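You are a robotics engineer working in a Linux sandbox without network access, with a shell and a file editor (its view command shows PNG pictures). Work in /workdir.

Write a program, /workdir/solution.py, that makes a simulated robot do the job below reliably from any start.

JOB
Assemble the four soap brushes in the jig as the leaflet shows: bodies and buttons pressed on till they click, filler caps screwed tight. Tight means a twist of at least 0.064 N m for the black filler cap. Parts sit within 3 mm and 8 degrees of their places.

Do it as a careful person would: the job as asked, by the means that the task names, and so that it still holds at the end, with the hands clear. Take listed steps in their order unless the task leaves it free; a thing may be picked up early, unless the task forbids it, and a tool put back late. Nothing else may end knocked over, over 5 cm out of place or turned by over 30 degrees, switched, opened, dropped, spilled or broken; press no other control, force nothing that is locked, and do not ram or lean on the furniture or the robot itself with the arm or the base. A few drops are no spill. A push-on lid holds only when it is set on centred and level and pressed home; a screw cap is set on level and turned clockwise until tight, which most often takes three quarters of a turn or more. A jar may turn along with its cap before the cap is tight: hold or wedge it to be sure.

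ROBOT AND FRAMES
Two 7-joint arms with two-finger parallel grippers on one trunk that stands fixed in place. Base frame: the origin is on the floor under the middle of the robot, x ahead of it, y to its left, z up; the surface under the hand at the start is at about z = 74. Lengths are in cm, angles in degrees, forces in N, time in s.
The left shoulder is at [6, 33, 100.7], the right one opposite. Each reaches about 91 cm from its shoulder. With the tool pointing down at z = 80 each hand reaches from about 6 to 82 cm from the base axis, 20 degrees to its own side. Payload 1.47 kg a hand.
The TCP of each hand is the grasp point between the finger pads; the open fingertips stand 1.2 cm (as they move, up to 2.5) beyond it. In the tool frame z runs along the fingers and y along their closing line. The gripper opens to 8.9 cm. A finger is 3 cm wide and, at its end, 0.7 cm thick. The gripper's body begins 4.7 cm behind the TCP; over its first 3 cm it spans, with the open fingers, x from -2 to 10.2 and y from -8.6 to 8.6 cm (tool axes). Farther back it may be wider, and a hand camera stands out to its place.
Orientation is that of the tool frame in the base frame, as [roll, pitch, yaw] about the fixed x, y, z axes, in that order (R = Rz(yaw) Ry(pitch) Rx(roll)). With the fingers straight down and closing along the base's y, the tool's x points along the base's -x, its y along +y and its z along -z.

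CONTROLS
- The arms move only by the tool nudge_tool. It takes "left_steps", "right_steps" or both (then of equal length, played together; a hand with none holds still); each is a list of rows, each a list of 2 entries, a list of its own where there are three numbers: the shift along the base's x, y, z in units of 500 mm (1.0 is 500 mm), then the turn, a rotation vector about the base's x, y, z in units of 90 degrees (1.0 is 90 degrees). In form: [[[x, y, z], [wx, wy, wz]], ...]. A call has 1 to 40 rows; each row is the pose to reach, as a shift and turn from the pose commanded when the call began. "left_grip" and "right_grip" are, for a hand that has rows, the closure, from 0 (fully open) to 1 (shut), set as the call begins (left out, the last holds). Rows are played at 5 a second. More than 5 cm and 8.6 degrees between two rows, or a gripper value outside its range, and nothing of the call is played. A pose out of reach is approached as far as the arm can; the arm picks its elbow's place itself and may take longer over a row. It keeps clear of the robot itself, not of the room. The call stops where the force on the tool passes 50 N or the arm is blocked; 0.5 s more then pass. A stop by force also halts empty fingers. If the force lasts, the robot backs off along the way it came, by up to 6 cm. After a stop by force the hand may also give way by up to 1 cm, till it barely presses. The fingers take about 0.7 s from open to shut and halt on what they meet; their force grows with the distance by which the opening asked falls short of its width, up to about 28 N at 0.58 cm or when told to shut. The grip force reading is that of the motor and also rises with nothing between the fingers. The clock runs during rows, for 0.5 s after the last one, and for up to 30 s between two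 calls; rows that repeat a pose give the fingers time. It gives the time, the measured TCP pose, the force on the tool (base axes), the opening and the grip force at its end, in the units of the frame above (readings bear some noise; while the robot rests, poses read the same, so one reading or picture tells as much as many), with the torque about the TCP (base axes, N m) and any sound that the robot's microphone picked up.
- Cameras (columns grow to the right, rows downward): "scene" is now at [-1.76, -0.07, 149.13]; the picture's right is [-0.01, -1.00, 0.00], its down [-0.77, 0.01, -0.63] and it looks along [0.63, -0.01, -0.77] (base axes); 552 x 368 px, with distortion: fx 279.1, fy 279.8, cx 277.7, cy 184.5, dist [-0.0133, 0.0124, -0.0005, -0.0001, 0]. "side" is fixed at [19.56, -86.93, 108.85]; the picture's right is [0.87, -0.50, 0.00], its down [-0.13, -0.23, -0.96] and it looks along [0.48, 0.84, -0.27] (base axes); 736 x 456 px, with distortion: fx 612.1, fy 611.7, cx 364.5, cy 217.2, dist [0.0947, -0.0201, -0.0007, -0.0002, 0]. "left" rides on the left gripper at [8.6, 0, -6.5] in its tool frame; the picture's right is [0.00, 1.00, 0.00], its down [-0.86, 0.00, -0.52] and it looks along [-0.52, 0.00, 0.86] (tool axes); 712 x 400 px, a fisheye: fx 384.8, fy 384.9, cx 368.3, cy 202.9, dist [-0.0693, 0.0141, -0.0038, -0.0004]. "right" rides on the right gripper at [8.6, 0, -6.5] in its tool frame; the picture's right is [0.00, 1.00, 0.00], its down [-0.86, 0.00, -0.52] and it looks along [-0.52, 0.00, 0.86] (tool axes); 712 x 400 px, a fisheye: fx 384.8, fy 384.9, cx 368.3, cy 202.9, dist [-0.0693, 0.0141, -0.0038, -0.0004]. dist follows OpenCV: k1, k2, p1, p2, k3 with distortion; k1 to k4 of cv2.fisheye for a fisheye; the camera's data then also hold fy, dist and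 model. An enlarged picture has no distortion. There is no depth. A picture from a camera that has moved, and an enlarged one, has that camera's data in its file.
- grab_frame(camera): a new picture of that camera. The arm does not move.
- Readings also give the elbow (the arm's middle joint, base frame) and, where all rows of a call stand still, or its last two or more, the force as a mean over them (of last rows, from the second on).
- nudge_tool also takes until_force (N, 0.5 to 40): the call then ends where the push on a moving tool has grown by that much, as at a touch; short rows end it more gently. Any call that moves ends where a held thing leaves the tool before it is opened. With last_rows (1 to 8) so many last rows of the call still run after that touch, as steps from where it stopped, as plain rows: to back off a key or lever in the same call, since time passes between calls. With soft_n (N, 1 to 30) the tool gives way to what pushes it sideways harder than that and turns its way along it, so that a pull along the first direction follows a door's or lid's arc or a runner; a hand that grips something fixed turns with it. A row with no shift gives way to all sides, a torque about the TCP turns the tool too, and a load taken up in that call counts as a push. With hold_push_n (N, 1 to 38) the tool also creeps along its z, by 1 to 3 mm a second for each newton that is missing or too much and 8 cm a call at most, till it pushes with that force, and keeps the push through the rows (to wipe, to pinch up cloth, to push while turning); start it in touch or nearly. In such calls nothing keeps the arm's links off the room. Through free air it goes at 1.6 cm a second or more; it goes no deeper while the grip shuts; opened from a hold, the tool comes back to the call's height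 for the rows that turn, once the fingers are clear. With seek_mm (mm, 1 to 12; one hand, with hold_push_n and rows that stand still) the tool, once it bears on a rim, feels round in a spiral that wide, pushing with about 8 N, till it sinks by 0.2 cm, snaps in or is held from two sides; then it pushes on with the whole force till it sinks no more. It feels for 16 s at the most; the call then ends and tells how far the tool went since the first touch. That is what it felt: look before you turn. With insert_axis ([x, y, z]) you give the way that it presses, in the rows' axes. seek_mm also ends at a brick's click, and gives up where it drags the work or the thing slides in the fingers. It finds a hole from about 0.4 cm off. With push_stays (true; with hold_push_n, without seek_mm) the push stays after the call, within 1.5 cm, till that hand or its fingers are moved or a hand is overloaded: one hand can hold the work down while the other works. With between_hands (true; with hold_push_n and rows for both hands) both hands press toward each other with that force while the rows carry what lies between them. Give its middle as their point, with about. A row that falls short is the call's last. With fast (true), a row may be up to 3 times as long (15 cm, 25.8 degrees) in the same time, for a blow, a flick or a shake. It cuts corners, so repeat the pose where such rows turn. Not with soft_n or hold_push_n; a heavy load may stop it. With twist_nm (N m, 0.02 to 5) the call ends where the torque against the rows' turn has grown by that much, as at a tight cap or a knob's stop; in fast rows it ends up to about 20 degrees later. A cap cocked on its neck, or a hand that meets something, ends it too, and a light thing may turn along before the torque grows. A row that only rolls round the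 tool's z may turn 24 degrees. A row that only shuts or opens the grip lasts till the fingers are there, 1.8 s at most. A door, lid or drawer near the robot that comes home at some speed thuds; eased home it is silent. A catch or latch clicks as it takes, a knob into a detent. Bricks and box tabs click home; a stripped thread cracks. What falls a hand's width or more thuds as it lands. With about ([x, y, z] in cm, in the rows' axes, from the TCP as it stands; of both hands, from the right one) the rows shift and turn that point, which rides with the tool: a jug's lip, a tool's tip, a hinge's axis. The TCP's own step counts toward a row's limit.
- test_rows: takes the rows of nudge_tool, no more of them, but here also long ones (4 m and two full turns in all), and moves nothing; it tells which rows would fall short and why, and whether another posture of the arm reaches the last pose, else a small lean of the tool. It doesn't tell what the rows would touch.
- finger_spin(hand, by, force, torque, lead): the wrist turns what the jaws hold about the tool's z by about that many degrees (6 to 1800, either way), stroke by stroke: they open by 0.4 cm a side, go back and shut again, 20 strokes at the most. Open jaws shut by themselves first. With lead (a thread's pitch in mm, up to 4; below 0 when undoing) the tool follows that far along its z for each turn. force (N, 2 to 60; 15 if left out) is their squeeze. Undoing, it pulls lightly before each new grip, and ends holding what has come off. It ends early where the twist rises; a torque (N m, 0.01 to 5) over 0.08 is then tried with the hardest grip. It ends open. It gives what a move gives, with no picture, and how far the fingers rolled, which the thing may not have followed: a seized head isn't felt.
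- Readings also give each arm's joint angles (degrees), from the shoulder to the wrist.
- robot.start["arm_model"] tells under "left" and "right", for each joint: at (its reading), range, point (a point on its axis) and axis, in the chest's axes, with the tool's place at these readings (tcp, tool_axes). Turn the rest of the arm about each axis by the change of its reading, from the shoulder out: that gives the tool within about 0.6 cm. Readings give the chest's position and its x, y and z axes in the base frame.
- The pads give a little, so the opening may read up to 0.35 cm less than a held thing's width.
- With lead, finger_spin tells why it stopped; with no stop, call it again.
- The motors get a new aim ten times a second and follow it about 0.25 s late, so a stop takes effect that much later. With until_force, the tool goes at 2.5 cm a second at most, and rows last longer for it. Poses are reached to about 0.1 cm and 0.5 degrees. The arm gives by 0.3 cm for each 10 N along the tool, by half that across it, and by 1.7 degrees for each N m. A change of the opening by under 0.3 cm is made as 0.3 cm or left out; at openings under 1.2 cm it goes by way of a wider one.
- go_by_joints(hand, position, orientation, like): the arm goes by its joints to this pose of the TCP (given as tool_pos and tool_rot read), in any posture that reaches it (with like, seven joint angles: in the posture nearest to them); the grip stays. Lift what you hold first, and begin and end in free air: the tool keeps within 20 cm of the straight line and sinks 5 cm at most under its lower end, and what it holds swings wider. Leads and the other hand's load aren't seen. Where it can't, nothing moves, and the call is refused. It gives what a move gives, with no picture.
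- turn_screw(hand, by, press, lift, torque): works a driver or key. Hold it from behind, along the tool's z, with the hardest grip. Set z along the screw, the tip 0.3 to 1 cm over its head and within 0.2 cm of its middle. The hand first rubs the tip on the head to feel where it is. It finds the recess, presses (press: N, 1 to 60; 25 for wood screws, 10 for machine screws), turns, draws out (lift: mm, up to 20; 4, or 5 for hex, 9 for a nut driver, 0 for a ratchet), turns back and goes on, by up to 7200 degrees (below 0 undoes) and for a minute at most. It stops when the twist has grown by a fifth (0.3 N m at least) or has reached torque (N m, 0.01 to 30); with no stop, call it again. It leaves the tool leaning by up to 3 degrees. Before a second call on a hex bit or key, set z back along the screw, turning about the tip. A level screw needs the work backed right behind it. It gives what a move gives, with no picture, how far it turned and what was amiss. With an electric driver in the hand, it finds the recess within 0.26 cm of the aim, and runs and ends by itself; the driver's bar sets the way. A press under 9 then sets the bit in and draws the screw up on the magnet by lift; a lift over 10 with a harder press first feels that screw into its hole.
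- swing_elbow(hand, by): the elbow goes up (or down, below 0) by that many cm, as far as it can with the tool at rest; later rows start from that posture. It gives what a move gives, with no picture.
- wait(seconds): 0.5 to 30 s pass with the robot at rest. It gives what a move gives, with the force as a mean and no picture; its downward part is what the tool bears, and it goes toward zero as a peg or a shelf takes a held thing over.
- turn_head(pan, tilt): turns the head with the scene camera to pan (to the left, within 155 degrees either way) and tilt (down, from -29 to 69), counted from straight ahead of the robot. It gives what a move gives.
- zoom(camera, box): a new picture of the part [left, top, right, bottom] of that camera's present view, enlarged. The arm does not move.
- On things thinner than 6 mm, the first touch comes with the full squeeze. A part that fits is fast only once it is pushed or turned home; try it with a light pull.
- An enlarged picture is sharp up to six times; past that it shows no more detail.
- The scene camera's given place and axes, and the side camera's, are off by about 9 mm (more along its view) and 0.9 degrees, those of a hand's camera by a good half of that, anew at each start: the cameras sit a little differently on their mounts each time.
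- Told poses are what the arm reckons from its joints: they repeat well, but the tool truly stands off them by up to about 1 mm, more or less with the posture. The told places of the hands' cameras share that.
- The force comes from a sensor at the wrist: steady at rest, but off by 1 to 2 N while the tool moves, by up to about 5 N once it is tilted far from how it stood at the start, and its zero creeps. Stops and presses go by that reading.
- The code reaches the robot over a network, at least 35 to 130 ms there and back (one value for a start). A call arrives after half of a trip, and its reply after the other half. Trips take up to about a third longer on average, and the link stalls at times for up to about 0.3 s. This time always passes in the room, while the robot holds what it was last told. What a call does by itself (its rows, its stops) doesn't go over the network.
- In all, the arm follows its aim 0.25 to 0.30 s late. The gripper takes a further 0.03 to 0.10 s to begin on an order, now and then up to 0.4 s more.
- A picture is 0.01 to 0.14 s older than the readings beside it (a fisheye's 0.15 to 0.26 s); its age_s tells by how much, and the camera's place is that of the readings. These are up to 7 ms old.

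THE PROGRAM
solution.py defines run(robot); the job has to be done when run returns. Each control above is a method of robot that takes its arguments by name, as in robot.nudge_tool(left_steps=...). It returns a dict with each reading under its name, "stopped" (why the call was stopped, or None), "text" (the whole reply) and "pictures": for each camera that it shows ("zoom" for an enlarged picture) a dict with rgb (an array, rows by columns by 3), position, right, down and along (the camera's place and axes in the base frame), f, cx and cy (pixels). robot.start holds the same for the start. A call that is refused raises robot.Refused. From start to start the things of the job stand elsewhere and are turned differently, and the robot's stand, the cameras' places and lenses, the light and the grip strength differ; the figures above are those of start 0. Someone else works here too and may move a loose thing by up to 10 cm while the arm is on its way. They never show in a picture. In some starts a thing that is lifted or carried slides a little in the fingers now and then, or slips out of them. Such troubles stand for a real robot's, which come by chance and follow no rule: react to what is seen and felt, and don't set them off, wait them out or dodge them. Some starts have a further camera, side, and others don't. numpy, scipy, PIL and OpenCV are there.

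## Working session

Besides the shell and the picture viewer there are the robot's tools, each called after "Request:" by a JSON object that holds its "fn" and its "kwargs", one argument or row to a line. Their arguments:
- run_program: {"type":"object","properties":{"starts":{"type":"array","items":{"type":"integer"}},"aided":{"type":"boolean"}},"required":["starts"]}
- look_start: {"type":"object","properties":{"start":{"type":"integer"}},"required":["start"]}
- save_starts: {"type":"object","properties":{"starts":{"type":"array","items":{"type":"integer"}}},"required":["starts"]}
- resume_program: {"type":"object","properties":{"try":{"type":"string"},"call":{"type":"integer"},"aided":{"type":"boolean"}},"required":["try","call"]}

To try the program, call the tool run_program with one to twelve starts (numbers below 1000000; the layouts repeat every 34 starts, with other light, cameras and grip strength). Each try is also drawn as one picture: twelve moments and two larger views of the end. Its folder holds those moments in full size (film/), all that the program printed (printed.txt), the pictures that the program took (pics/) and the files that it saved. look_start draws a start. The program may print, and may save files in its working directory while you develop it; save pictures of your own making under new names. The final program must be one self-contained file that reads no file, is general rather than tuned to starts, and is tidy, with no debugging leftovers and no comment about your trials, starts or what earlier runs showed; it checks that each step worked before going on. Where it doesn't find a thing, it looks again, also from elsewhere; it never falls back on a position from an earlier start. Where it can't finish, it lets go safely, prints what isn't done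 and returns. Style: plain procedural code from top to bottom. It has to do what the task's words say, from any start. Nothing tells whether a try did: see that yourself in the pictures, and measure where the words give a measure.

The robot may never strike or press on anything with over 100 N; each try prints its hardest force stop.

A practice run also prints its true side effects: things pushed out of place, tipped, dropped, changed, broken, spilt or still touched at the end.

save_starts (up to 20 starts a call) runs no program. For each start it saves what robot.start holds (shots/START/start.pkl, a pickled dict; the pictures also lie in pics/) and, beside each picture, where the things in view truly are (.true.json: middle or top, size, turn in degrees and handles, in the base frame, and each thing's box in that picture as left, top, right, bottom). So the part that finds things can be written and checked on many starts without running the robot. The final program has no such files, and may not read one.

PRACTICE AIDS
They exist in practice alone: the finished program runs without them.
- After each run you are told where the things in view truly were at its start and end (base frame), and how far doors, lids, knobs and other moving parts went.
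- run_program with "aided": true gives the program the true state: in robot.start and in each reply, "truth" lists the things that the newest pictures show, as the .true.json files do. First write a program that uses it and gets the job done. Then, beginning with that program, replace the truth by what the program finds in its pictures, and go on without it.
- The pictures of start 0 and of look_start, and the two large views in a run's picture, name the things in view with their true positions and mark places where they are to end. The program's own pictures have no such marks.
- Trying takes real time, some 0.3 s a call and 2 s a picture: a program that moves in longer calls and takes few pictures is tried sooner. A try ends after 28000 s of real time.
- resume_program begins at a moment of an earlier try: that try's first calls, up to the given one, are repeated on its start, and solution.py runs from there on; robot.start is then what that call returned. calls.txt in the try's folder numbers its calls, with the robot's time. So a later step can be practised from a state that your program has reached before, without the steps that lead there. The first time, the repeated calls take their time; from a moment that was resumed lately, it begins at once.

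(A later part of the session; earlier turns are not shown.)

```bash
cd /workdir; cat src/65_seat.py src/70_run.py src/dev_log.py; cat dev/build.sh dev/final.sh
```

```text
# ---------------------------------------------------------------- putting a part on its seat
# Heights above the seat: a part clears the jig at ENTRY, and below CAUGHT it cannot be resting on a rim.

ENTRY = {"pad": 1.35, "body": 1.4, "plunger": 1.9, "button": 1.2, "cap": 1.1}
CAUGHT = {"pad": 0.3, "body": 0.25, "plunger": 1.42, "button": 0.45, "cap": 0.72}
PECKS = [(0, 0), (0.16, 0), (-0.16, 0), (0, 0.14), (0, -0.14), (0.32, 0), (-0.32, 0)]
PITCH, THREAD = 0.3, 720
TIGHT = 0.13


def support_of(kind, station):
    """The kind and the model of what a part is set on."""
    colour = state["colours"][station]
    if kind == "body":
        return "pad", model_of("pad", colour)
    if kind == "button":
        return "plunger", model_of("plunger", "white", above=1.7)
    return "body", model_of("body", colour, xs=(-9, 4) if kind == "plunger" else (7.5, 99), above=1.5)


def sight_seat(plan, station):
    """Looks at the held part and its seat together. Corrects the grasp and returns the seat, or None."""
    hand, part, kind = plan["hand"], plan["part"], plan["part"]["kind"]
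    seat = seat_of(hand, kind, station)
    spin = seat_options(hand, part, seat, plan["hold"][None], np.array([plan["width"]]))[0][0]
    goal = seat @ spin @ inverse(part["grasp"])
    axes = level_axes(goal)
    side = np.sign((SHOULDER[hand] - goal[:3, 3]) @ axes[:, 1])
    if not carry(plan, shifted(goal, axes @ ([-2, 5.5 * side, 4.2] if kind == "body" else [-4, 0, 3.0]))):
        return None
    tool = tool_pose(hand)
    things = [(model_of(kind, part["colour"]), tool @ part["grasp"])]
    if kind != "pad":
        below, support = support_of(kind, station)
        things.append((support, seat_of(hand, below, station)))
    view = picture_of(hand, *things)

    pose, share = fit_near(view, *things[0], (0.3, 0, 0.7), (0.07, 0.03, 0.2, 0.5, 5, 0.7), axes, range(-16, 17, 8))
    if share < 0.55:
        wider = fit_near(view, *things[0], (0.8, 0, 0.9), (0.5, 0.03, 0.5, 0.5, 20, 0.7), axes, range(-40, 41, 8))
        log("in hand, wider", share, desc(wider[0]), wider[1])
        pose, share = wider if wider[1] > share + 0.15 else (pose, share)
    log("in hand", desc(pose), "moved", (pose[:3, 3] - things[0][1][:3, 3]) @ axes, "share", share, versus(part, pose))
    fits = [pose]  # DEV
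    if share > 0.35:
        part["grasp"] = inverse(tool) @ pose
    if kind != "pad":
        pose, share = fit_near(view, *things[1], (0.6, 0.6, 0), (0.3, 0.3, 0.01, 0.1, 0.1, 1), axes)
        log("support", desc(pose), "moved", pose[:3, 3] - things[1][1][:3, 3], "share", share, versus({"kind": below}, pose))
        fits.append(pose)  # DEV
        if share > 0.4:
            seat = pose_of(carried(pose @ inverse(things[1][1]), seat[:3, 3]), seat[:3, :3])
    dump("seat", views=[view], part=part, things=things, fits=fits, axes=axes)  # DEV
    return seat @ spin


def set_on(plan, station):
    """Lowers the held part till its seat has caught it, trying places close by. Returns the seat, or None."""
    hand, part, kind = plan["hand"], plan["part"], plan["part"]["kind"]
    for pecks in (PECKS[:1], PECKS[:5], PECKS):
        seat = sight_seat(plan, station)
        if seat is None:
            return None
        goal = seat @ inverse(part["grasp"])
        for peck in pecks:
            above = shifted(goal, level_axes(goal) @ [*peck, ENTRY[kind]])
            over = shifted(above, UP * max(0, tool_pose(hand)[2, 3] - above[2, 3]))
            if move(hand, over, step=2) or descend(hand, above) or not holding(plan):
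                break
            tare(hand)
            log("  above", truth_of(part))
            for force in (4.5, 10) if kind == "plunger" else (4.5,):
                push(hand, force, goal[2, 3] + (0.9 if kind == "plunger" else -0.3))
                height = tool_pose(hand)[2, 3] - goal[2, 3]
                log("peck", kind, peck, "height", height, "gave way", (tool_pose(hand)[:3, 3] - above[:3, 3])[:2], force)
                if height < CAUGHT[kind]:
                    return shifted(seat, [*(tool_pose(hand) @ part["grasp"] - seat)[:2, 3], 0])
            move(hand, above)
    return None


def on_seat(part, station):
    """Whether a part's pose has it caught by its seat in a station."""
    kind = part["kind"]
    offset = inverse(seat_of(None, kind, station)) @ part["pose"]
    askew = {"pad": abs(wrap(2 * heading(offset[:3, 0]))) / 2, "body": abs(heading(offset[:3, 0]))}.get(kind, 0)
    return (np.linalg.norm(offset[:2, 3]) < 0.55 and -0.5 < offset[2, 3] < CAUGHT[kind] + 0.15
            and angle_between(offset[:3, 2], UP) < 8 and askew < 6)


def on_thread(part, station):
    """Whether a part is a cap that has gone down its neck, so that lifting it would lift the brush."""
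    low = part["pose"][2, 3] < seat_of(None, "cap", station)[2, 3] + 0.3
    return part["kind"] == "cap" and on_seat(part, station) and (low or state["turned"][station] > 0)


def check_seat(hand, part, station):
    """Measures a part that has just been let go on its seat, and goes after it if it is not there."""
    kind, expected = part["kind"], part["pose"]
    model = model_of(kind, part["colour"], above=1.7 if kind == "plunger" else -1)
    for first in (True, False):
        radius, distance = LOOKS[kind]
        view = picture_of(hand, (model, expected)) if first else look(hand, middle_of(part), radius + 1, distance)
        if view:
            part["pose"], share = fit_near(view, model, expected, (0.3, 0.3, 0.7), (0.1, 0.2, 0.5, 3, 3, 3),
                                           level_axes(tool_pose(hand)))
            log("seated?", desc(part["pose"]), "off", part["pose"][:3, 3] - expected[:3, 3], "share", share, versus(part, part["pose"]))
            dump("seated", views=[view], part=part, things=[(model, expected)], fits=[part["pose"]])  # DEV
            if share > 0.5 and on_seat(part, station):
                return
    log("NOT SEATED")
    find_again(part, 3)


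def press_home(part, station):
    """Presses a part that is on its seat with the shut fingertips. Returns whether it is then fast."""
    kind = part["kind"]
    top = [0.8, 0, 2.0] if kind == "body" else [0, 0, np.vstack(BLOCKS[kind])[:, 2].max()]
    options = []
    for hand in HANDS:
        seat = seat_of(hand, kind, station)
        point = np.array([*carried(part["pose"], top)[:2], carried(seat, top)[2]])
        for tilt in (0, 10):
            rotations = [tool_rotation(yaw, tilt) for yaw in range(0, 360, 15)]
            poses = np.array([pose_of(point - rotation[:, 2] * fingertip(0), rotation) for rotation in rotations])
            costs = strain(hand, poses) + tilt + 2 * (hand != state["busy"])
            options.append((costs.min(), hand, poses[costs.argmin()], max(0, part["pose"][2, 3] - seat[2, 3])))
    _, hand, goal, proud = min(options, key=lambda option: option[0])
    part["presses"] += 1
    if travel(hand, shifted(goal, UP * (proud + 1.5)), width=0.25):
        return False
    move(hand, shifted(goal, UP * (proud + 0.4)), settle=1)
    tare(hand)
    for force in (22, 32, 42):
        push(hand, force, goal[2, 3] - 0.5)
        height = tool_pose(hand)[2, 3] - goal[2, 3]
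        fast = abs(height) < 0.25 and load_on(hand)[0, 2] > 15 if kind == "plunger" else state["clicked"]
        log("pressed", hand, force, load_on(hand)[0], "height", height, fast, truth_of(part))
        if fast and (kind != "plunger" or height < 0.05):
            break
    unload(hand)
    move(hand, shifted(goal, UP * HOVER), width=3.5, step=1.5, settle=2)
    if not fast:
        check_seat(hand, part, station)
    return fast


def turned_about(pose, centre, angle):
    return pose_of(centre, turn("z", angle)) @ pose_of(-centre) @ pose


def twist_on(plan):
    """The torque with which the held cap resists being turned clockwise, in N m."""
    force, torque = load_on(plan["hand"])
    lever = tool_pose(plan["hand"])[:3, :3] @ plan["part"]["grasp"][:3, 3] / 100
    return (torque - np.cross(lever, force))[2]


def swing_round(plan, angle, shift, **options):
    """Turns the hand clockwise about the cap's axis while shifting it. Returns how far it turned."""
    hand, start = plan["hand"], state["aim"][plan["hand"]]
    centre, before = carried(start, plan["part"]["grasp"][:3, 3]), lean_and_yaw(tool_pose(hand))[1]
    play(hand, [shifted(turned_about(start, centre, -angle * share), shift * share)
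                for share in np.linspace(0, 1, int(abs(angle) / 6.5) + 2)[1:]], **options)
    return wrap(before - lean_and_yaw(tool_pose(hand))[1])


def turn_cap(plan, station, angle, **options):
    """Turns the held cap along its thread: clockwise with a light push, else without. Returns how far it turned."""
    felt = load_on(plan["hand"])[0]
    rise = np.clip((felt[2] - 3) / 40, -0.2 if angle > 0 else 0, 0.1) - PITCH * angle / 360
    angle = swing_round(plan, angle, np.array([*(0.01 * felt[:2]), rise]), loaded=True, **options)
    state["turned"][station] += angle
    log("     turn", state["turned"][station], carried(tool_pose(plan["hand"]), plan["part"]["grasp"][:3, 3]) - seat_of(plan["hand"], "cap", station)[:3, 3], load_on(plan["hand"])[0], "twist %.3f" % twist_on(plan))
    return angle


def sunk(station):
    """How far a station's cap has gone down its thread."""
    return PITCH * np.clip(state["turned"][station], 0, THREAD) / 360


def regrip(plan, angle, centre):
    """Opens the fingers, turns them clockwise round the cap and shuts them on it where it should now be."""
    hand = plan["hand"]
    unload(hand)
    set_width(hand, plan["width"] + FINGER_GAP)
    swing_round(plan, angle, centre - carried(state["aim"][hand], plan["part"]["grasp"][:3, 3]))
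    tare(hand)
    set_width(hand, 0)


def unscrew(plan, station, swing):
    """Turns the held cap back till it is off its thread. The swing is how far the hand is into its stroke."""
    state["turned"][station] = min(state["turned"][station], THREAD) + 150
    for _ in range(40):
        if not holding(plan) or state["turned"][station] <= 0:
            break
        if swing < 4:
            regrip(plan, STROKE - swing, carried(tool_pose(plan["hand"]), plan["part"]["grasp"][:3, 3]))
            swing = STROKE
        else:
            swing += turn_cap(plan, station, -min(STROKE / 2, swing))


def screw_on(plan, station):
    """Screws the held cap on, stroke by stroke. Returns whether it is tight; if it isn't, it is undone."""
    top = carried(tool_pose(plan["hand"]), plan["part"]["grasp"][:3, 3]) + sunk(station) * UP
    swing, careful = 0.0, 0
    for _ in range(70):
        if not holding(plan) or twist_on(plan) >= TIGHT or state["turned"][station] > 1.5 * THREAD:
            break
        if swing > STROKE - 4:
            regrip(plan, -swing, top - sunk(station) * UP)
            swing = 0.0
        elif careful:
            swing, careful = swing + turn_cap(plan, station, 4), careful - 1
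        else:
            swing += turn_cap(plan, station, min(STROKE / 2, STROKE - swing), twist_nm=0.06)
            careful = 8 if state["reply"]["stopped"] else 0
    log("screwed", state["turned"][station], "twist %.3f" % twist_on(plan), holding(plan), truth_of(plan["part"]))
    if holding(plan) and twist_on(plan) >= TIGHT and state["turned"][station] > 0.85 * THREAD:
        return True
    unscrew(plan, station, swing)
    return False


# ---------------------------------------------------------------- the job

def bring(plan, station):
    """Takes a part to its seat, or to a resting place on the way. Returns whether it is then fast on its seat."""
    hand, part, kind = plan["hand"], plan["part"], plan["part"]["kind"]
    started = on_thread(part, station)
    if started:
        spin = seat_options(hand, part, part["pose"], plan["hold"][None], np.array([plan["width"]]))[0][0]
        plan["pick"] = part["pose"] @ spin @ plan["hold"]
    if not grip(plan):
        return False
    if started:
        seat = pose_of([*part["pose"][:2, 3], seat_of(hand, kind, station)[2, 3]])
        state["turned"][station] = state["turned"][station] if state["turned"][station] > 0 else THREAD
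    else:
        move(hand, lifted(state["aim"][hand], 1.5), step=1)
        if can_hand_over(kind, plan["hold"], plan["point"]):
            hand_over(plan)
        seat = set_on(plan, station) if plan["direct"] else None
        state["turned"][station] = 0.0
    if seat is None:
        (set_down if holding(plan) else lose)(plan)
        return False
    home, fast = (seat @ inverse(part["grasp"]))[2, 3], False
    if kind == "cap":
        fast = screw_on(plan, station)
    elif kind != "pad" and plan["point"][0] == 0:
        push(hand, 20, home + (0.6 if kind == "plunger" else -0.3))
        fast = state["clicked"]
    part.update(pose=shifted(seat, UP * max(0, tool_pose(hand)[2, 3] - home)), presses=0)
    let_go(hand, plan["width"] + FINGER_GAP)
    check_seat(hand, part, station)
    return fast


def fit_part(kind, station):
    """Brings one part to its place in a station and makes it fast. Returns whether that worked."""
    colour, dead_ends = ROUND.get(kind, state["colours"][station]), 0
    for _ in range(16):
        if not loose(kind, colour):
            search(kind, colour)
        parts = loose(kind, colour)
        seated = [part for part in parts if on_seat(part, station)]
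        pressing = seated and kind != "cap" and (seated[0]["presses"] < 2 or kind == "plunger")
        plan = plan_for(parts, station) if parts and not pressing else None
        if pressing:
            part, fast = seated[0], kind == "pad" or press_home(seated[0], station)
        elif plan:
            log("PLAN", kind, station, plan["hand"], "cost", plan["cost"], plan["direct"], middle_of(plan["part"]), "tool", angle_between(plan["pick"][:3, 2], -UP), "point", plan["point"], "in tool", carried(inverse(plan["hold"]), plan["point"]))
            part, fast = plan["part"], bring(plan, station)
        else:
            log("NO PLAN", kind, station, len(parts))
            dead_ends, fast = dead_ends + 1, False
            if dead_ends > 5:
                break
            parts.sort(key=lambda part: np.linalg.norm(middle_of(part) - seat_of(None, kind, station)[:3, 3]))
            if not any(rake(part) for part in parts):
                dead_ends += 2
                for part in parts:
                    part.update(measured=False, score=2.0)
        if fast:
            part.update(placed=True, measured=True, pose=seat_of(None, kind, station))
            state["parts"] = [other for other in state["parts"] if other is not part] + [part]
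            return True
    return False


def way_to_jig(kind, station):
    """How far the nearest part for a station lies from the jig. Near parts go first, as they are in the way of far ones."""
    parts = loose(kind, ROUND.get(kind, state["colours"][station]))
    return min((np.linalg.norm(middle_of(part) - state["bench"][:3, 3]) for part in parts), default=np.inf)


def run(robot):
    if not prepare(robot):
        print("Nothing is done: the jig and its labels were not found.")
        return
    stations = list(range(4))
    for kind in KINDS:
        survey()
        waiting = sorted(stations, key=lambda station: way_to_jig(kind, station))
        for _ in range(2):
            waiting = [station for station in waiting if not fit_part(kind, station)]
        for station in waiting:
            print(f"Not done: the {state['colours'][station]} brush, from its {kind} on.")
            stations.remove(station)
    park()


import pickle, time, traceback, os
np.set_printoptions(precision=2, suppress=True, linewidth=200)
T0 = time.time()
def log(*a):
    with open('log.txt', 'a') as f:
        f.write('%6.1f #%d ' % (state['reply'].get('clock', 0), Spy.calls) + ' '.join(('%.2f' % x) if isinstance(x, (float, np.floating)) else str(x) for x in a) + '\n')
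def packed(view):
    v = {k: x for k, x in view.items() if not k.startswith('features')}; w = state['white'][v['camera']]
    v['image'] = cv2.imencode('.png', np.uint8(np.clip(np.rint(v['image'] / w), 0, 255)))[1]; v['white'] = w
    return v
def dump(name, **kw):
    state['n'] = state.get('n', 0) + 1
    kw['views'] = [packed(v) for v in kw.get('views', [])]
    kw['state'] = {k: state[k] for k in ('bench', 'jig', 'parts', 'mount_error', 'white', 'aim', 'colours') if k in state}
    kw['truth'] = Spy.truth
    pickle.dump(kw, open('d%03d_%s.pkl' % (state['n'], name), 'wb'))
    log('      dump d%03d_%s' % (state['n'], name))
def desc(pose):
    return '%s tilt %.1f dir %.0f yaw %.1f' % (pose[:3, 3], angle_between(pose[:3, 2], UP), heading(pose[:3, 2]), heading(pose[:3, 0]))
TRUE_MID = {'pad': [0, 0, 1.3], 'body': [5.35, 0, 1.4], 'plunger': [0, 0, 1.2], 'button': [0, 0, 0.65], 'cap': [0, 0, 0.7]}
def nearest_truth(kind, point):
    T = [t for t in Spy.truth or [] if t['name'].split()[-1] == kind]
    return min(T, key=lambda t: np.linalg.norm(np.array(t['centre']) - point), default=None)
def versus(part, pose):
    c = carried(pose, TRUE_MID[part['kind']]); t = nearest_truth(part['kind'], c)
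    return '' if t is None else '| err %s true tilt %s yaw %s' % (c - t['centre'], t['tilt'], wrap(t['yaw'] + 90))
def truth_of(part):
    c = carried(part['pose'] if part.get('placed', True) or 'grasp' not in part else tool_pose(state['busy']) @ part['grasp'], TRUE_MID[part['kind']]); t = nearest_truth(part['kind'], c)
    return '' if t is None else '| %s %s tilt %s yaw %s' % (part['kind'], t['centre'], t['tilt'], wrap(t['yaw'] + 90))
class Spy:
    calls = 0; truth = None; pics = 0
    def __init__(self, robot): self.robot = robot; self.start = robot.start; self.Refused = robot.Refused; Spy.truth = robot.start.get('truth')
    def __getattr__(self, name):
        def f(**kw):
            r = getattr(self.robot, name)(**kw); Spy.calls += 1; Spy.pics += name in ('zoom', 'grab_frame')
            Spy.truth = r.get('truth', Spy.truth)
            if r.get('stopped'): log('      STOP', name, r['stopped'][:150])
            if 'heard' in r['text']: log('      HEARD', r['text'][r['text'].index('heard'):][:80].replace('\n', ' '))
            return r
        return f
def checkpoint(name):
    s = {k: v for k, v in state.items() if k not in ('robot', 'ground', 'lowest ground')}
    s['lens'] = {c: dict(v, image=np.zeros(v['image'].shape[:2] + (0,))) for c, v in s['lens'].items()}
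    s['reply'] = {k: v for k, v in s['reply'].items() if k != 'pictures'}
    pickle.dump((s, Spy.calls), open('c_%s.pkl' % name, 'wb')); log('CHECKPOINT', name, 'call', Spy.calls, 'real %.0f' % (time.time() - T0), 'pics', Spy.pics)
_fit_part = fit_part
def fit_part(kind, station):
    checkpoint('%s%d' % (kind, station))
    r = _fit_part(kind, station); log('RESULT', kind, station, r)
    if STOP_AT == '%s%d' % (kind, station): raise SystemExit
    return r
_run = run
def run(robot):
    robot = Spy(robot)
    try:
        if RESUME:
            s, Spy.calls = pickle.load(open(RESUME, 'rb')); state.update(s); state['robot'] = robot; state.setdefault('leads', []); state.setdefault('leaflet end', -29.0)
            state['ground'] = height_map([carried(state['bench'], block) for block in (MAT, PLATE)])
            state['lowest ground'] = cv2.erode(state['ground'], np.ones((9, 9)))
            name = RESUME.split('c_')[-1][:-4]
            if 'experiment' in globals(): return experiment()
            for kind in KINDS[KINDS.index(name[:-1]):]:
                if kind != name[:-1]: survey()
                for station in range(int(name[-1]) if kind == name[:-1] else 0, 4):
                    if not fit_part(kind, station): print('failed', kind, station); return
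            park()
        else:
            _run(robot)
    except SystemExit:
        pass
    except Exception:
        log(traceback.format_exc()); print(traceback.format_exc()[-600:])
    log('END real %.0f' % (time.time() - T0), 'pics', Spy.pics)
#!/bin/bash
# usage: [RESUME=run/c_x.pkl] [STOP=kindN] [ALL=1] [EXP=file] build.sh
cd /workdir
cat src/[0-9]*.py src/dev_log.py $EXP > solution.py
R=None; [ -n "$RESUME" ] && R="'/workdir/runs/$RESUME'"
echo "RESUME = $R; STOP_AT = '$STOP'; DUMP_ALL = ${ALL:-0}" >> solution.py
python -m py_compile solution.py && python -m pyflakes solution.py 2>/dev/null
[ -n "$RESUME" ] && python -c "import pickle;print('resume at call',pickle.load(open('/workdir/runs/$RESUME','rb'))[1])"
exit 0
#!/bin/bash
# builds the final solution.py (or $1) from src without the development lines
cd /workdir
OUT=${1:-solution.py}
cat src/[0-9]*.py | grep -Ev '^\s*log\(|# DEV$' > $OUT
python - $OUT <<'P'
import ast,sys,builtins,re
s=open(sys.argv[1]).read(); t=ast.parse(s)
top={n.name for n in t.body if isinstance(n,ast.FunctionDef)}
for n in t.body:
    if isinstance(n,ast.Assign):
        top|={x.id for k in n.targets for x in ast.walk(k) if isinstance(x,ast.Name)}
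    if isinstance(n,(ast.Import,ast.ImportFrom)): top|={(a.asname or a.name) for a in n.names}
loads={x.id for x in ast.walk(t) if isinstance(x,ast.Name) and isinstance(x.ctx,ast.Load)}
print('unused top:',sorted(top-loads-{'run'}))
for f in t.body:
    if isinstance(f,ast.FunctionDef):
        st={x.id for x in ast.walk(f) if isinstance(x,ast.Name) and isinstance(x.ctx,ast.Store)}|{a.arg for x in ast.walk(f) if isinstance(x,ast.arguments) for a in x.args+x.kwonlyargs+[y for y in (x.vararg,x.kwarg) if y]}|{x.name for x in ast.walk(f) if isinstance(x,ast.FunctionDef) and x is not f}
        ld={x.id for x in ast.walk(f) if isinstance(x,ast.Name) and isinstance(x.ctx,ast.Load)}
        if st-ld-{'_'}: print('unused in',f.name,st-ld-{'_'})
        if ld-st-top-set(dir(builtins)): print('UNDEFINED in',f.name,ld-st-top-set(dir(builtins)))
L=s.split('\n'); print(len(L),'lines; long:',[(i+1,len(l)) for i,l in enumerate(L) if len(l)>120])
P
```

```bash
cd /workdir; cat dev/e9.py; for s in 76 70 77; do echo == $s; grep -E "TRIAL|RAKE|STOP|HEARD|NO PLAN" runs/023_start$s/log.txt | cut -c1-260 | head -40; done
```

```text
def in_bench(part): return carried(inverse(state['bench']), middle_of(part))
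def truth_near(kind, point):
    t = nearest_truth(kind, point)
    return None if t is None else (carried(inverse(state['bench']), t['centre']), t['tilt'])
def bodies():
    survey()
    return [(carried(inverse(state['bench']), t['centre']), t['tilt'], t['yaw']) for t in Spy.truth or [] if t['name'].endswith('body') and t['centre'][2] > 78]
def rake_trial(kind, rng):
    colour = ROUND[kind]; plan = plan_for(loose(kind, colour), 0)
    if not (plan and grip(plan)): return log('TRIAL no pick')
    hand, part = plan['hand'], plan['part']
    move(hand, lifted(state['aim'][hand], 1.5), step=1)
    x = rng.uniform(-1.5, 4) if kind != 'cap' else rng.uniform(2, 11.5)
    place = carried(state['bench'], [x, rng.uniform(-0.6, 0.6), 6.5 if buttons_on else 5.3])
    R = tool_rotation(heading(place - SHOULDER[hand]), 15)
    goal = pose_of(place - R @ carried(part['grasp'], MIDDLE[kind]), R)
    carry(plan, goal)
    set_width(hand, plan['width'] + 1.5); set_width(hand, plan['width'] + 1.5); set_width(hand, 0)
    others = [p for p in loose(kind, colour) if p is not part]
    lose(plan)
    for n in range(5):
        mine = [p for p in loose(kind, colour) if all(np.linalg.norm(middle_of(p) - middle_of(o)) > 1.5 for o in others)]
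        for px in (x, 0, 6, 11):
            guess = new_part(kind, colour, carried(state['bench'], [px, 0, 0]))
            if not mine and locate(guess, 6): state['parts'].append(guess); mine = [guess]
        if not mine: return log('TRIAL', kind, 'x', x, 'NOT FOUND after', n)
        part = mine[0]; plan = plan_for([part], 0)
        log('TRIAL', kind, 'x', x, 'rakes', n, in_bench(part), 'tilt %.0f' % angle_between(part['pose'][:3, 2], UP), 'plan', plan and plan['cost'])
        if plan:
            if abs(in_bench(part)[1]) < 14 and in_bench(part)[0] > -7:
                got = grip(plan)
                log('TRIAL picked', got)
                if not got: continue
                move(plan['hand'], lifted(state['aim'][plan['hand']], 1.5), step=1); set_down(plan)
            return
        if not rake(part): return log('TRIAL no rake')
def cap_trial(tilt, offset, hard, rng, station):
    plan = None
    for _ in range(4):
        plan = plan_for(loose('cap', 'black'), station)
        if plan is None: return False
        if on_thread(plan['part'], station):
            log('TRIAL cap still down'); return False
        if plan['direct']: break
        bring(plan, station)
    if not (plan['direct'] and grip(plan)): return True
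    hand, part = plan['hand'], plan['part']
    move(hand, lifted(state['aim'][hand], 1.5), step=1)
    seat = sight_seat(plan, station)
    if seat is None: lose(plan); return True
    a, b = rng.uniform(0, 360, 2)
    goal = pose_of(seat[:3, 3] + turn('z', a) @ [offset, 0, 0], turn(turn('z', b)[:, 0], tilt) @ seat[:3, :3]) @ inverse(part['grasp'])
    above = shifted(goal, UP * 1.2)
    move(hand, shifted(above, UP * (tool_pose(hand)[2, 3] - above[2, 3])), step=2); descend(hand, above); tare(hand)
    if hard:
        push(hand, hard, goal[2, 3] - 0.3); log('TRIAL hard', tool_pose(hand)[2, 3] - goal[2, 3], load_on(hand)[0]); unload(hand)
    push(hand, 4.5, goal[2, 3] - 0.3)
    height = tool_pose(hand)[2, 3] - goal[2, 3]
    state['turned'][station] = 0.0
    undone = []; yaw0 = lean_and_yaw(tool_pose(hand))[1]
    global unscrew
    keep = unscrew
    def unscrew(*a): undone.append((state['turned'][station], twist_on(plan))); keep(*a)
    fast = height < 0.9 and screw_on(plan, station)
    unscrew = keep
    log('TRIAL cap tilt', tilt, 'offset', offset, 'hard', hard, 'height', height, 'fast', fast, undone or state['turned'][station], truth_of(part))
    part.update(pose=shifted(seat, UP * max(0, tool_pose(hand)[2, 3] - goal[2, 3])), presses=0)
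    if fast:
        unscrew(plan, station, wrap(yaw0 - lean_and_yaw(tool_pose(hand))[1]))
    part.update(pose=shifted(seat, UP * 0.55))
    let_go(hand, plan['width'] + FINGER_GAP)
    check_seat(hand, part, station)
    log('TRIAL after undo', in_bench(part), 'tilt %.0f' % angle_between(part['pose'][:3, 2], UP), on_seat(part, station), state['turned'][station])
    return True
def _run(robot):
    global buttons_on
    if not prepare(robot): return
    rng = np.random.default_rng(int(abs(robot.start['left_tool_pos'][0]) * 1000)); buttons_on = False
    for kind in ('pad', 'body'):
        survey()
        for station in (1, 2):
            if not fit_part(kind, station): return
    survey(); rake_trial('plunger', rng); log('TRIAL bodies', bodies())
    if rng.random() < 0.4:
        for kind in ('plunger', 'button'):
            for station in (1, 2): fit_part(kind, station)
        buttons_on = True
    for kind in ('button', 'cap'):
        rake_trial(kind, rng); log('TRIAL bodies', bodies())
    cases = [(0, 0.12, 0), (4, 0, 0), (7, 0, 0), (11, 0, 0), (0, 0.15, 22), (5, 0.1, 22), (0, 0, 25), (8, 0, 22)]
    for i in rng.permutation(len(cases))[:2 if buttons_on else 3]:
        if not cap_trial(*cases[i], rng, 1): break
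    log('TRIAL bodies', bodies())
    fit_part('cap', 2); park()
== 76
 385.2 #217       HEARD heard: snap
 386.0 #218       STOP nudge_tool stopped in row 1 (left hand): the held thing left the tool; the commanded pose is now the measured one
 434.1 #262       HEARD heard: snap
 583.5 #331 TRIAL plunger x 3.09 rakes 0 [8.4  0.99 0.6 ] tilt 90 plan None
 583.5 #331 RAKE plunger [8.4  0.99 0.6 ] 6.55 right [array([8.22, 0.  , 0.59]), array([4.62, 0.  , 0.59])]
 645.5 #367 TRIAL plunger x 3.09 rakes 1 [4.92 1.02 0.6 ] tilt 90 plan None
 645.5 #367 RAKE plunger [4.92 1.02 0.6 ] 3.16 left [array([8.26, 0.13, 0.78]), array([-2.24,  0.13,  1.29])]
 857.0 #491 TRIAL plunger x 3.09 rakes 2 [ 1.3  -0.65  0.6 ] tilt 90 plan None
 857.0 #491 RAKE plunger [ 1.3  -0.65  0.6 ] 2.75 left [array([4.53, 0.13, 0.78]), array([-2.07,  0.13,  1.29])]
1049.8 #586 TRIAL plunger x 3.09 NOT FOUND after 3
1096.3 #606 TRIAL bodies [(array([5.51, 3.36, 3.52]), 0, -90.0), (array([ 5.5 , -3.44,  3.52]), 0, -90.0)]
1234.1 #730       HEARD heard: snap
1264.1 #753       HEARD heard: snap
1347.1 #795 TRIAL button x 2.61 rakes 0 [ 6.91 -1.11  1.1 ] tilt 90 plan None
1347.1 #795 RAKE button [ 6.91 -1.11  1.1 ] 5.35 right [array([6.79, 0.  , 0.59]), array([3.19, 0.  , 1.1 ])]
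1397.6 #827 TRIAL button x 2.61 rakes 1 [ 5.2  -1.37  0.82] tilt 173 plan None
1397.6 #827 RAKE button [ 5.2  -1.37  0.82] 2.68 left [array([8.33, 0.13, 0.78]), array([-2.17,  0.13,  1.29])]
1517.5 #913 TRIAL button x 2.61 rakes 2 [ 2.66 -0.19  1.41] tilt 36 plan None
1517.5 #913 RAKE button [ 2.66 -0.19  1.41] 0.50 left [array([5.97, 0.13, 0.78]), array([-2.13,  0.13,  1.29])]
1590.0 #972 TRIAL button x 2.61 rakes 3 [ 0.41 -0.27  0.65] tilt 0 plan None
1590.0 #972 RAKE button [ 0.41 -0.27  0.65] 2.16 left [array([3.54, 0.13, 1.29]), array([-2.16,  0.13,  1.29])]
1638.0 #1007 TRIAL button x 2.61 rakes 4 [-0.35 -0.2   0.65] tilt 0 plan None
1638.0 #1007 RAKE button [-0.35 -0.2   0.65] 2.09 left [array([2.77, 0.13, 1.29]), array([-2.03,  0.13,  1.29])]
1710.5 #1054 TRIAL bodies [(array([5.41, 3.36, 3.52]), 0, -90.0), (array([ 5.3 , -3.24,  3.52]), 0, -89.0)]
1799.1 #1095 TRIAL cap x 8.20 rakes 0 [ 8.11 -0.42  0.7 ] tilt 0 plan None
1799.1 #1095 RAKE cap [ 8.11 -0.42  0.7 ] 5.05 right [array([8.21, 0.  , 0.59]), array([4.61, 0.  , 0.59])]
1850.5 #1127 TRIAL cap x 8.20 rakes 1 [ 4.53 -0.34  0.7 ] tilt 0 plan None
1850.5 #1127 RAKE cap [ 4.53 -0.34  0.7 ] 2.55 left [array([7.64, 0.13, 0.78]), array([-2.26,  0.13,  1.54])]
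1911.7 #1181 TRIAL cap x 8.20 rakes 2 [0.29 0.35 1.59] tilt 67 plan None
1911.7 #1181 RAKE cap [0.29 0.35 1.59] 0.64 left [array([3.42, 0.13, 1.29]), array([-2.28,  0.13,  1.54])]
2135.6 #1298 TRIAL cap x 8.20 rakes 3 [ 0.24 -0.22  0.7 ] tilt 0 plan None
2135.6 #1298 RAKE cap [ 0.24 -0.22  0.7 ] None None None
2135.6 #1298 TRIAL no rake
2167.9 #1313 TRIAL bodies [(array([5.41, 3.36, 3.52]), 0, -90.0), (array([ 5.3 , -3.24,  3.52]), 0, -90.0)]
2431.3 #1478 TRIAL cap tilt 11 offset 0 hard 0 height 0.71 fast False [(np.float64(364.5093329151716), np.float64(0.02226451839604974))] | cap [41.1, -12.6, 74.7] tilt 180 yaw -36.0
2459.9 #1495 TRIAL after undo [11.13  1.29  5.66] tilt 54 False -40.99
2613.6 #1561 TRIAL bodies [(array([5.  , 1.36, 4.12]), 54, -75.0), (array([ 5.2 , -3.34,  3.52]), 0, -89.0)]
2732.4 #1624       STOP nudge_tool stopped in row 7 (right hand): the torque grew by the amount asked; the commanded pose is now the measured one
== 70
 411.9 #217       HEARD heard: snap
 412.8 #218       STOP nudge_tool stopped in row 1 (left hand): the held thing left the tool; the commanded pose is now the measured one
 467.2 #255       HEARD heard: snap
 548.6 #296 TRIAL plunger x 0.33 rakes 0 [ 2.3  -0.07  0.6 ] tilt 90 plan None
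 548.6 #296 RAKE plunger [ 2.3  -0.07  0.6 ] 2.28 right [array([ 5.58, -0.  ,  0.59]), array([-2.22,  0.  ,  1.1 ])]
 651.9 #361 TRIAL plunger x 0.33 rakes 1 [ 1.24 -0.24  0.6 ] tilt 90 plan None
 651.9 #361 RAKE plunger [ 1.24 -0.24  0.6 ] 2.40 left [array([ 4.56, -0.11,  0.53]), array([-2.04, -0.08,  1.04])]
 719.1 #407 TRIAL plunger x 0.33 rakes 2 [-3.59 -0.31  0.6 ] tilt 90 plan 28.97
 731.0 #412 TRIAL picked True
 770.7 #434 TRIAL bodies [(array([5.53, 3.29, 3.43]), 0, -90.0), (array([ 5.2 , -3.51,  3.43]), 0, -90.0)]
 812.6 #457 TRIAL button x -1.24 rakes 0 [-0.28  0.05  0.65] tilt 0 plan None
 812.6 #457 RAKE button [-0.28  0.05  0.65] 1.95 left [array([ 2.86, -0.1 ,  1.04]), array([-2.24, -0.08,  1.04])]
 871.0 #495 TRIAL button x -1.24 rakes 1 [-2.97 -0.08  0.65] tilt 0 plan None
 871.0 #495 RAKE button [-2.97 -0.08  0.65] 1.97 left [array([ 0.2 , -0.09,  1.04]), array([-2.2 , -0.08,  1.04])]
 912.5 #521 TRIAL button x -1.24 rakes 2 [-3.53 -0.08  0.53] tilt 8 plan 6.61
 924.3 #526 TRIAL picked True
 958.9 #548 TRIAL bodies [(array([5.53, 3.29, 3.43]), 0, -90.0), (array([ 5.2 , -3.51,  3.43]), 0, -90.0)]
 989.9 #560 TRIAL no pick
 996.4 #564 TRIAL bodies [(array([5.53, 3.29, 3.43]), 0, -90.0), (array([ 5.2 , -3.51,  3.43]), 0, -90.0)]
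1033.1 #589 TRIAL hard 0.39 [-3.91 -0.51 24.02]
1113.8 #632 TRIAL cap tilt 0 offset 0 hard 25 height 0.40 fast False [(np.float64(287.61826273221436), np.float64(0.13145317567574366))] | cap [72.3, 2.9, 81.7] tilt 0 yaw -72.0
1117.8 #636 TRIAL after undo [11.3   3.35  5.52] tilt 0 True -41.56
1153.7 #662 TRIAL hard 0.61 [ 1.1  0.6 21. ]
1240.3 #707       STOP nudge_tool stopped in row 7 (left hand): the torque grew by the amount asked; the commanded pose is now the measured one
1246.3 #711 TRIAL cap tilt 8 offset 0 hard 22 height 0.65 fast True 722.46 | cap [72.1, 2.7, 81.0] tilt 0 yaw -30.0
1358.0 #772 TRIAL after undo [11.18  2.97  5.72] tilt 1 True -39.88
1465.9 #832       STOP nudge_tool stopped in row 5 (left hand): the torque grew by the amount asked; the commanded pose is now the measured one
1473.2 #838 TRIAL cap tilt 0 offset 0.12 hard 0 height 0.79 fast True 720.97 | cap [72.2, 2.7, 81.0] tilt 0 yaw 157.0
1582.2 #897 TRIAL after undo [11.15  2.92  5.13] tilt 0 True -40.17
1595.3 #906 TRIAL bodies [(array([5.53, 3.09, 3.43]), 0, -90.0), (array([ 5.2 , -3.61,  3.43]), 0, -90.0)]
1714.6 #970       STOP nudge_tool stopped in row 6 (right hand): the torque grew by the amount asked; the commanded pose is now the measured one
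== 77
 403.8 #219       HEARD heard: snap
 451.1 #260       HEARD heard: snap
 499.1 #284 TRIAL no pick
 506.1 #288 TRIAL bodies [(array([5.4, 3.4, 3.5]), 0, -90.0), (array([ 5.4, -3.2,  3.5]), 0, -90.0)]
 551.9 #328       STOP nudge_tool stopped in row 1 (right hand): the held thing left the tool; the commanded pose is now the measured one
 629.6 #389       HEARD heard: snap
 662.4 #414       HEARD heard: snap
 704.1 #440 TRIAL button x 1.51 rakes 0 [1.9  0.02 0.65] tilt 0 plan None
 704.1 #440 RAKE button [1.9  0.02 0.65] 1.90 left [array([ 4.93, -0.01,  0.59]), array([-2.27, -0.01,  1.1 ])]
 769.5 #488 TRIAL button x 1.51 rakes 1 [-2.58 -0.14  0.65] tilt 0 plan None
 769.5 #488 RAKE button [-2.58 -0.14  0.65] 2.01 left [array([ 0.44, -0.01,  1.1 ]), array([-2.26, -0.01,  1.1 ])]
 812.2 #515 TRIAL button x 1.51 rakes 2 [-3.46 -0.03  0.65] tilt 8 plan 5.65
 824.5 #520 TRIAL picked True
 856.4 #542 TRIAL bodies [(array([5.5, 3.3, 3.5]), 0, -91.0), (array([ 5.3, -3.3,  3.5]), 0, -89.0)]
 896.9 #565 TRIAL cap x 7.96 rakes 0 [8.07 0.38 0.7 ] tilt 0 plan None
 896.9 #565 RAKE cap [8.07 0.38 0.7 ] 5.06 left [array([ 8.1 , -0.01,  0.59]), array([ 4.5 , -0.01,  0.59])]
 945.4 #597 TRIAL cap x 7.96 rakes 1 [4.31 0.37 0.7 ] tilt 0 plan None
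 945.4 #597 RAKE cap [4.31 0.37 0.7 ] 2.06 left [array([ 7.32, -0.01,  0.59]), array([-2.28, -0.01,  1.1 ])]
1008.7 #650 TRIAL cap x 7.96 rakes 2 [-4.08  0.14  0.7 ] tilt 0 plan 1.49
1020.5 #655 TRIAL picked True
1052.2 #677 TRIAL bodies [(array([5.4, 3.3, 3.5]), 0, -91.0), (array([ 5.3, -3.3,  3.5]), 0, -89.0)]
1081.1 #698 TRIAL cap tilt 11 offset 0 hard 0 height 0.93 fast False 0.00 | cap [66.8, 2.4, 81.8] tilt 9 yaw -20.0
1096.8 #712 TRIAL after undo [10.37  2.98  5.31] tilt 32 False 0.00
1122.0 #733 TRIAL hard 0.62 [-1.21  1.8  21.01]
1204.7 #780       STOP nudge_tool stopped in row 6 (left hand): the torque grew by the amount asked; the commanded pose is now the measured one
1209.9 #784 TRIAL cap tilt 0 offset 0.15 hard 22 height 0.61 fast True 718.50 | cap [67.3, 2.7, 81.0] tilt 0 yaw -21.0
1314.6 #843 TRIAL after undo [11.31  3.07  5.48] tilt 0 True -40.21
1328.9 #852 TRIAL bodies [(array([5.5, 3.2, 3.5]), 0, -90.0), (array([ 5.3, -3.3,  3.5]), 0, -90.0)]
1440.7 #913       STOP nudge_tool stopped in row 7 (right hand): the torque grew by the amount asked; the commanded pose is now the measured one
```

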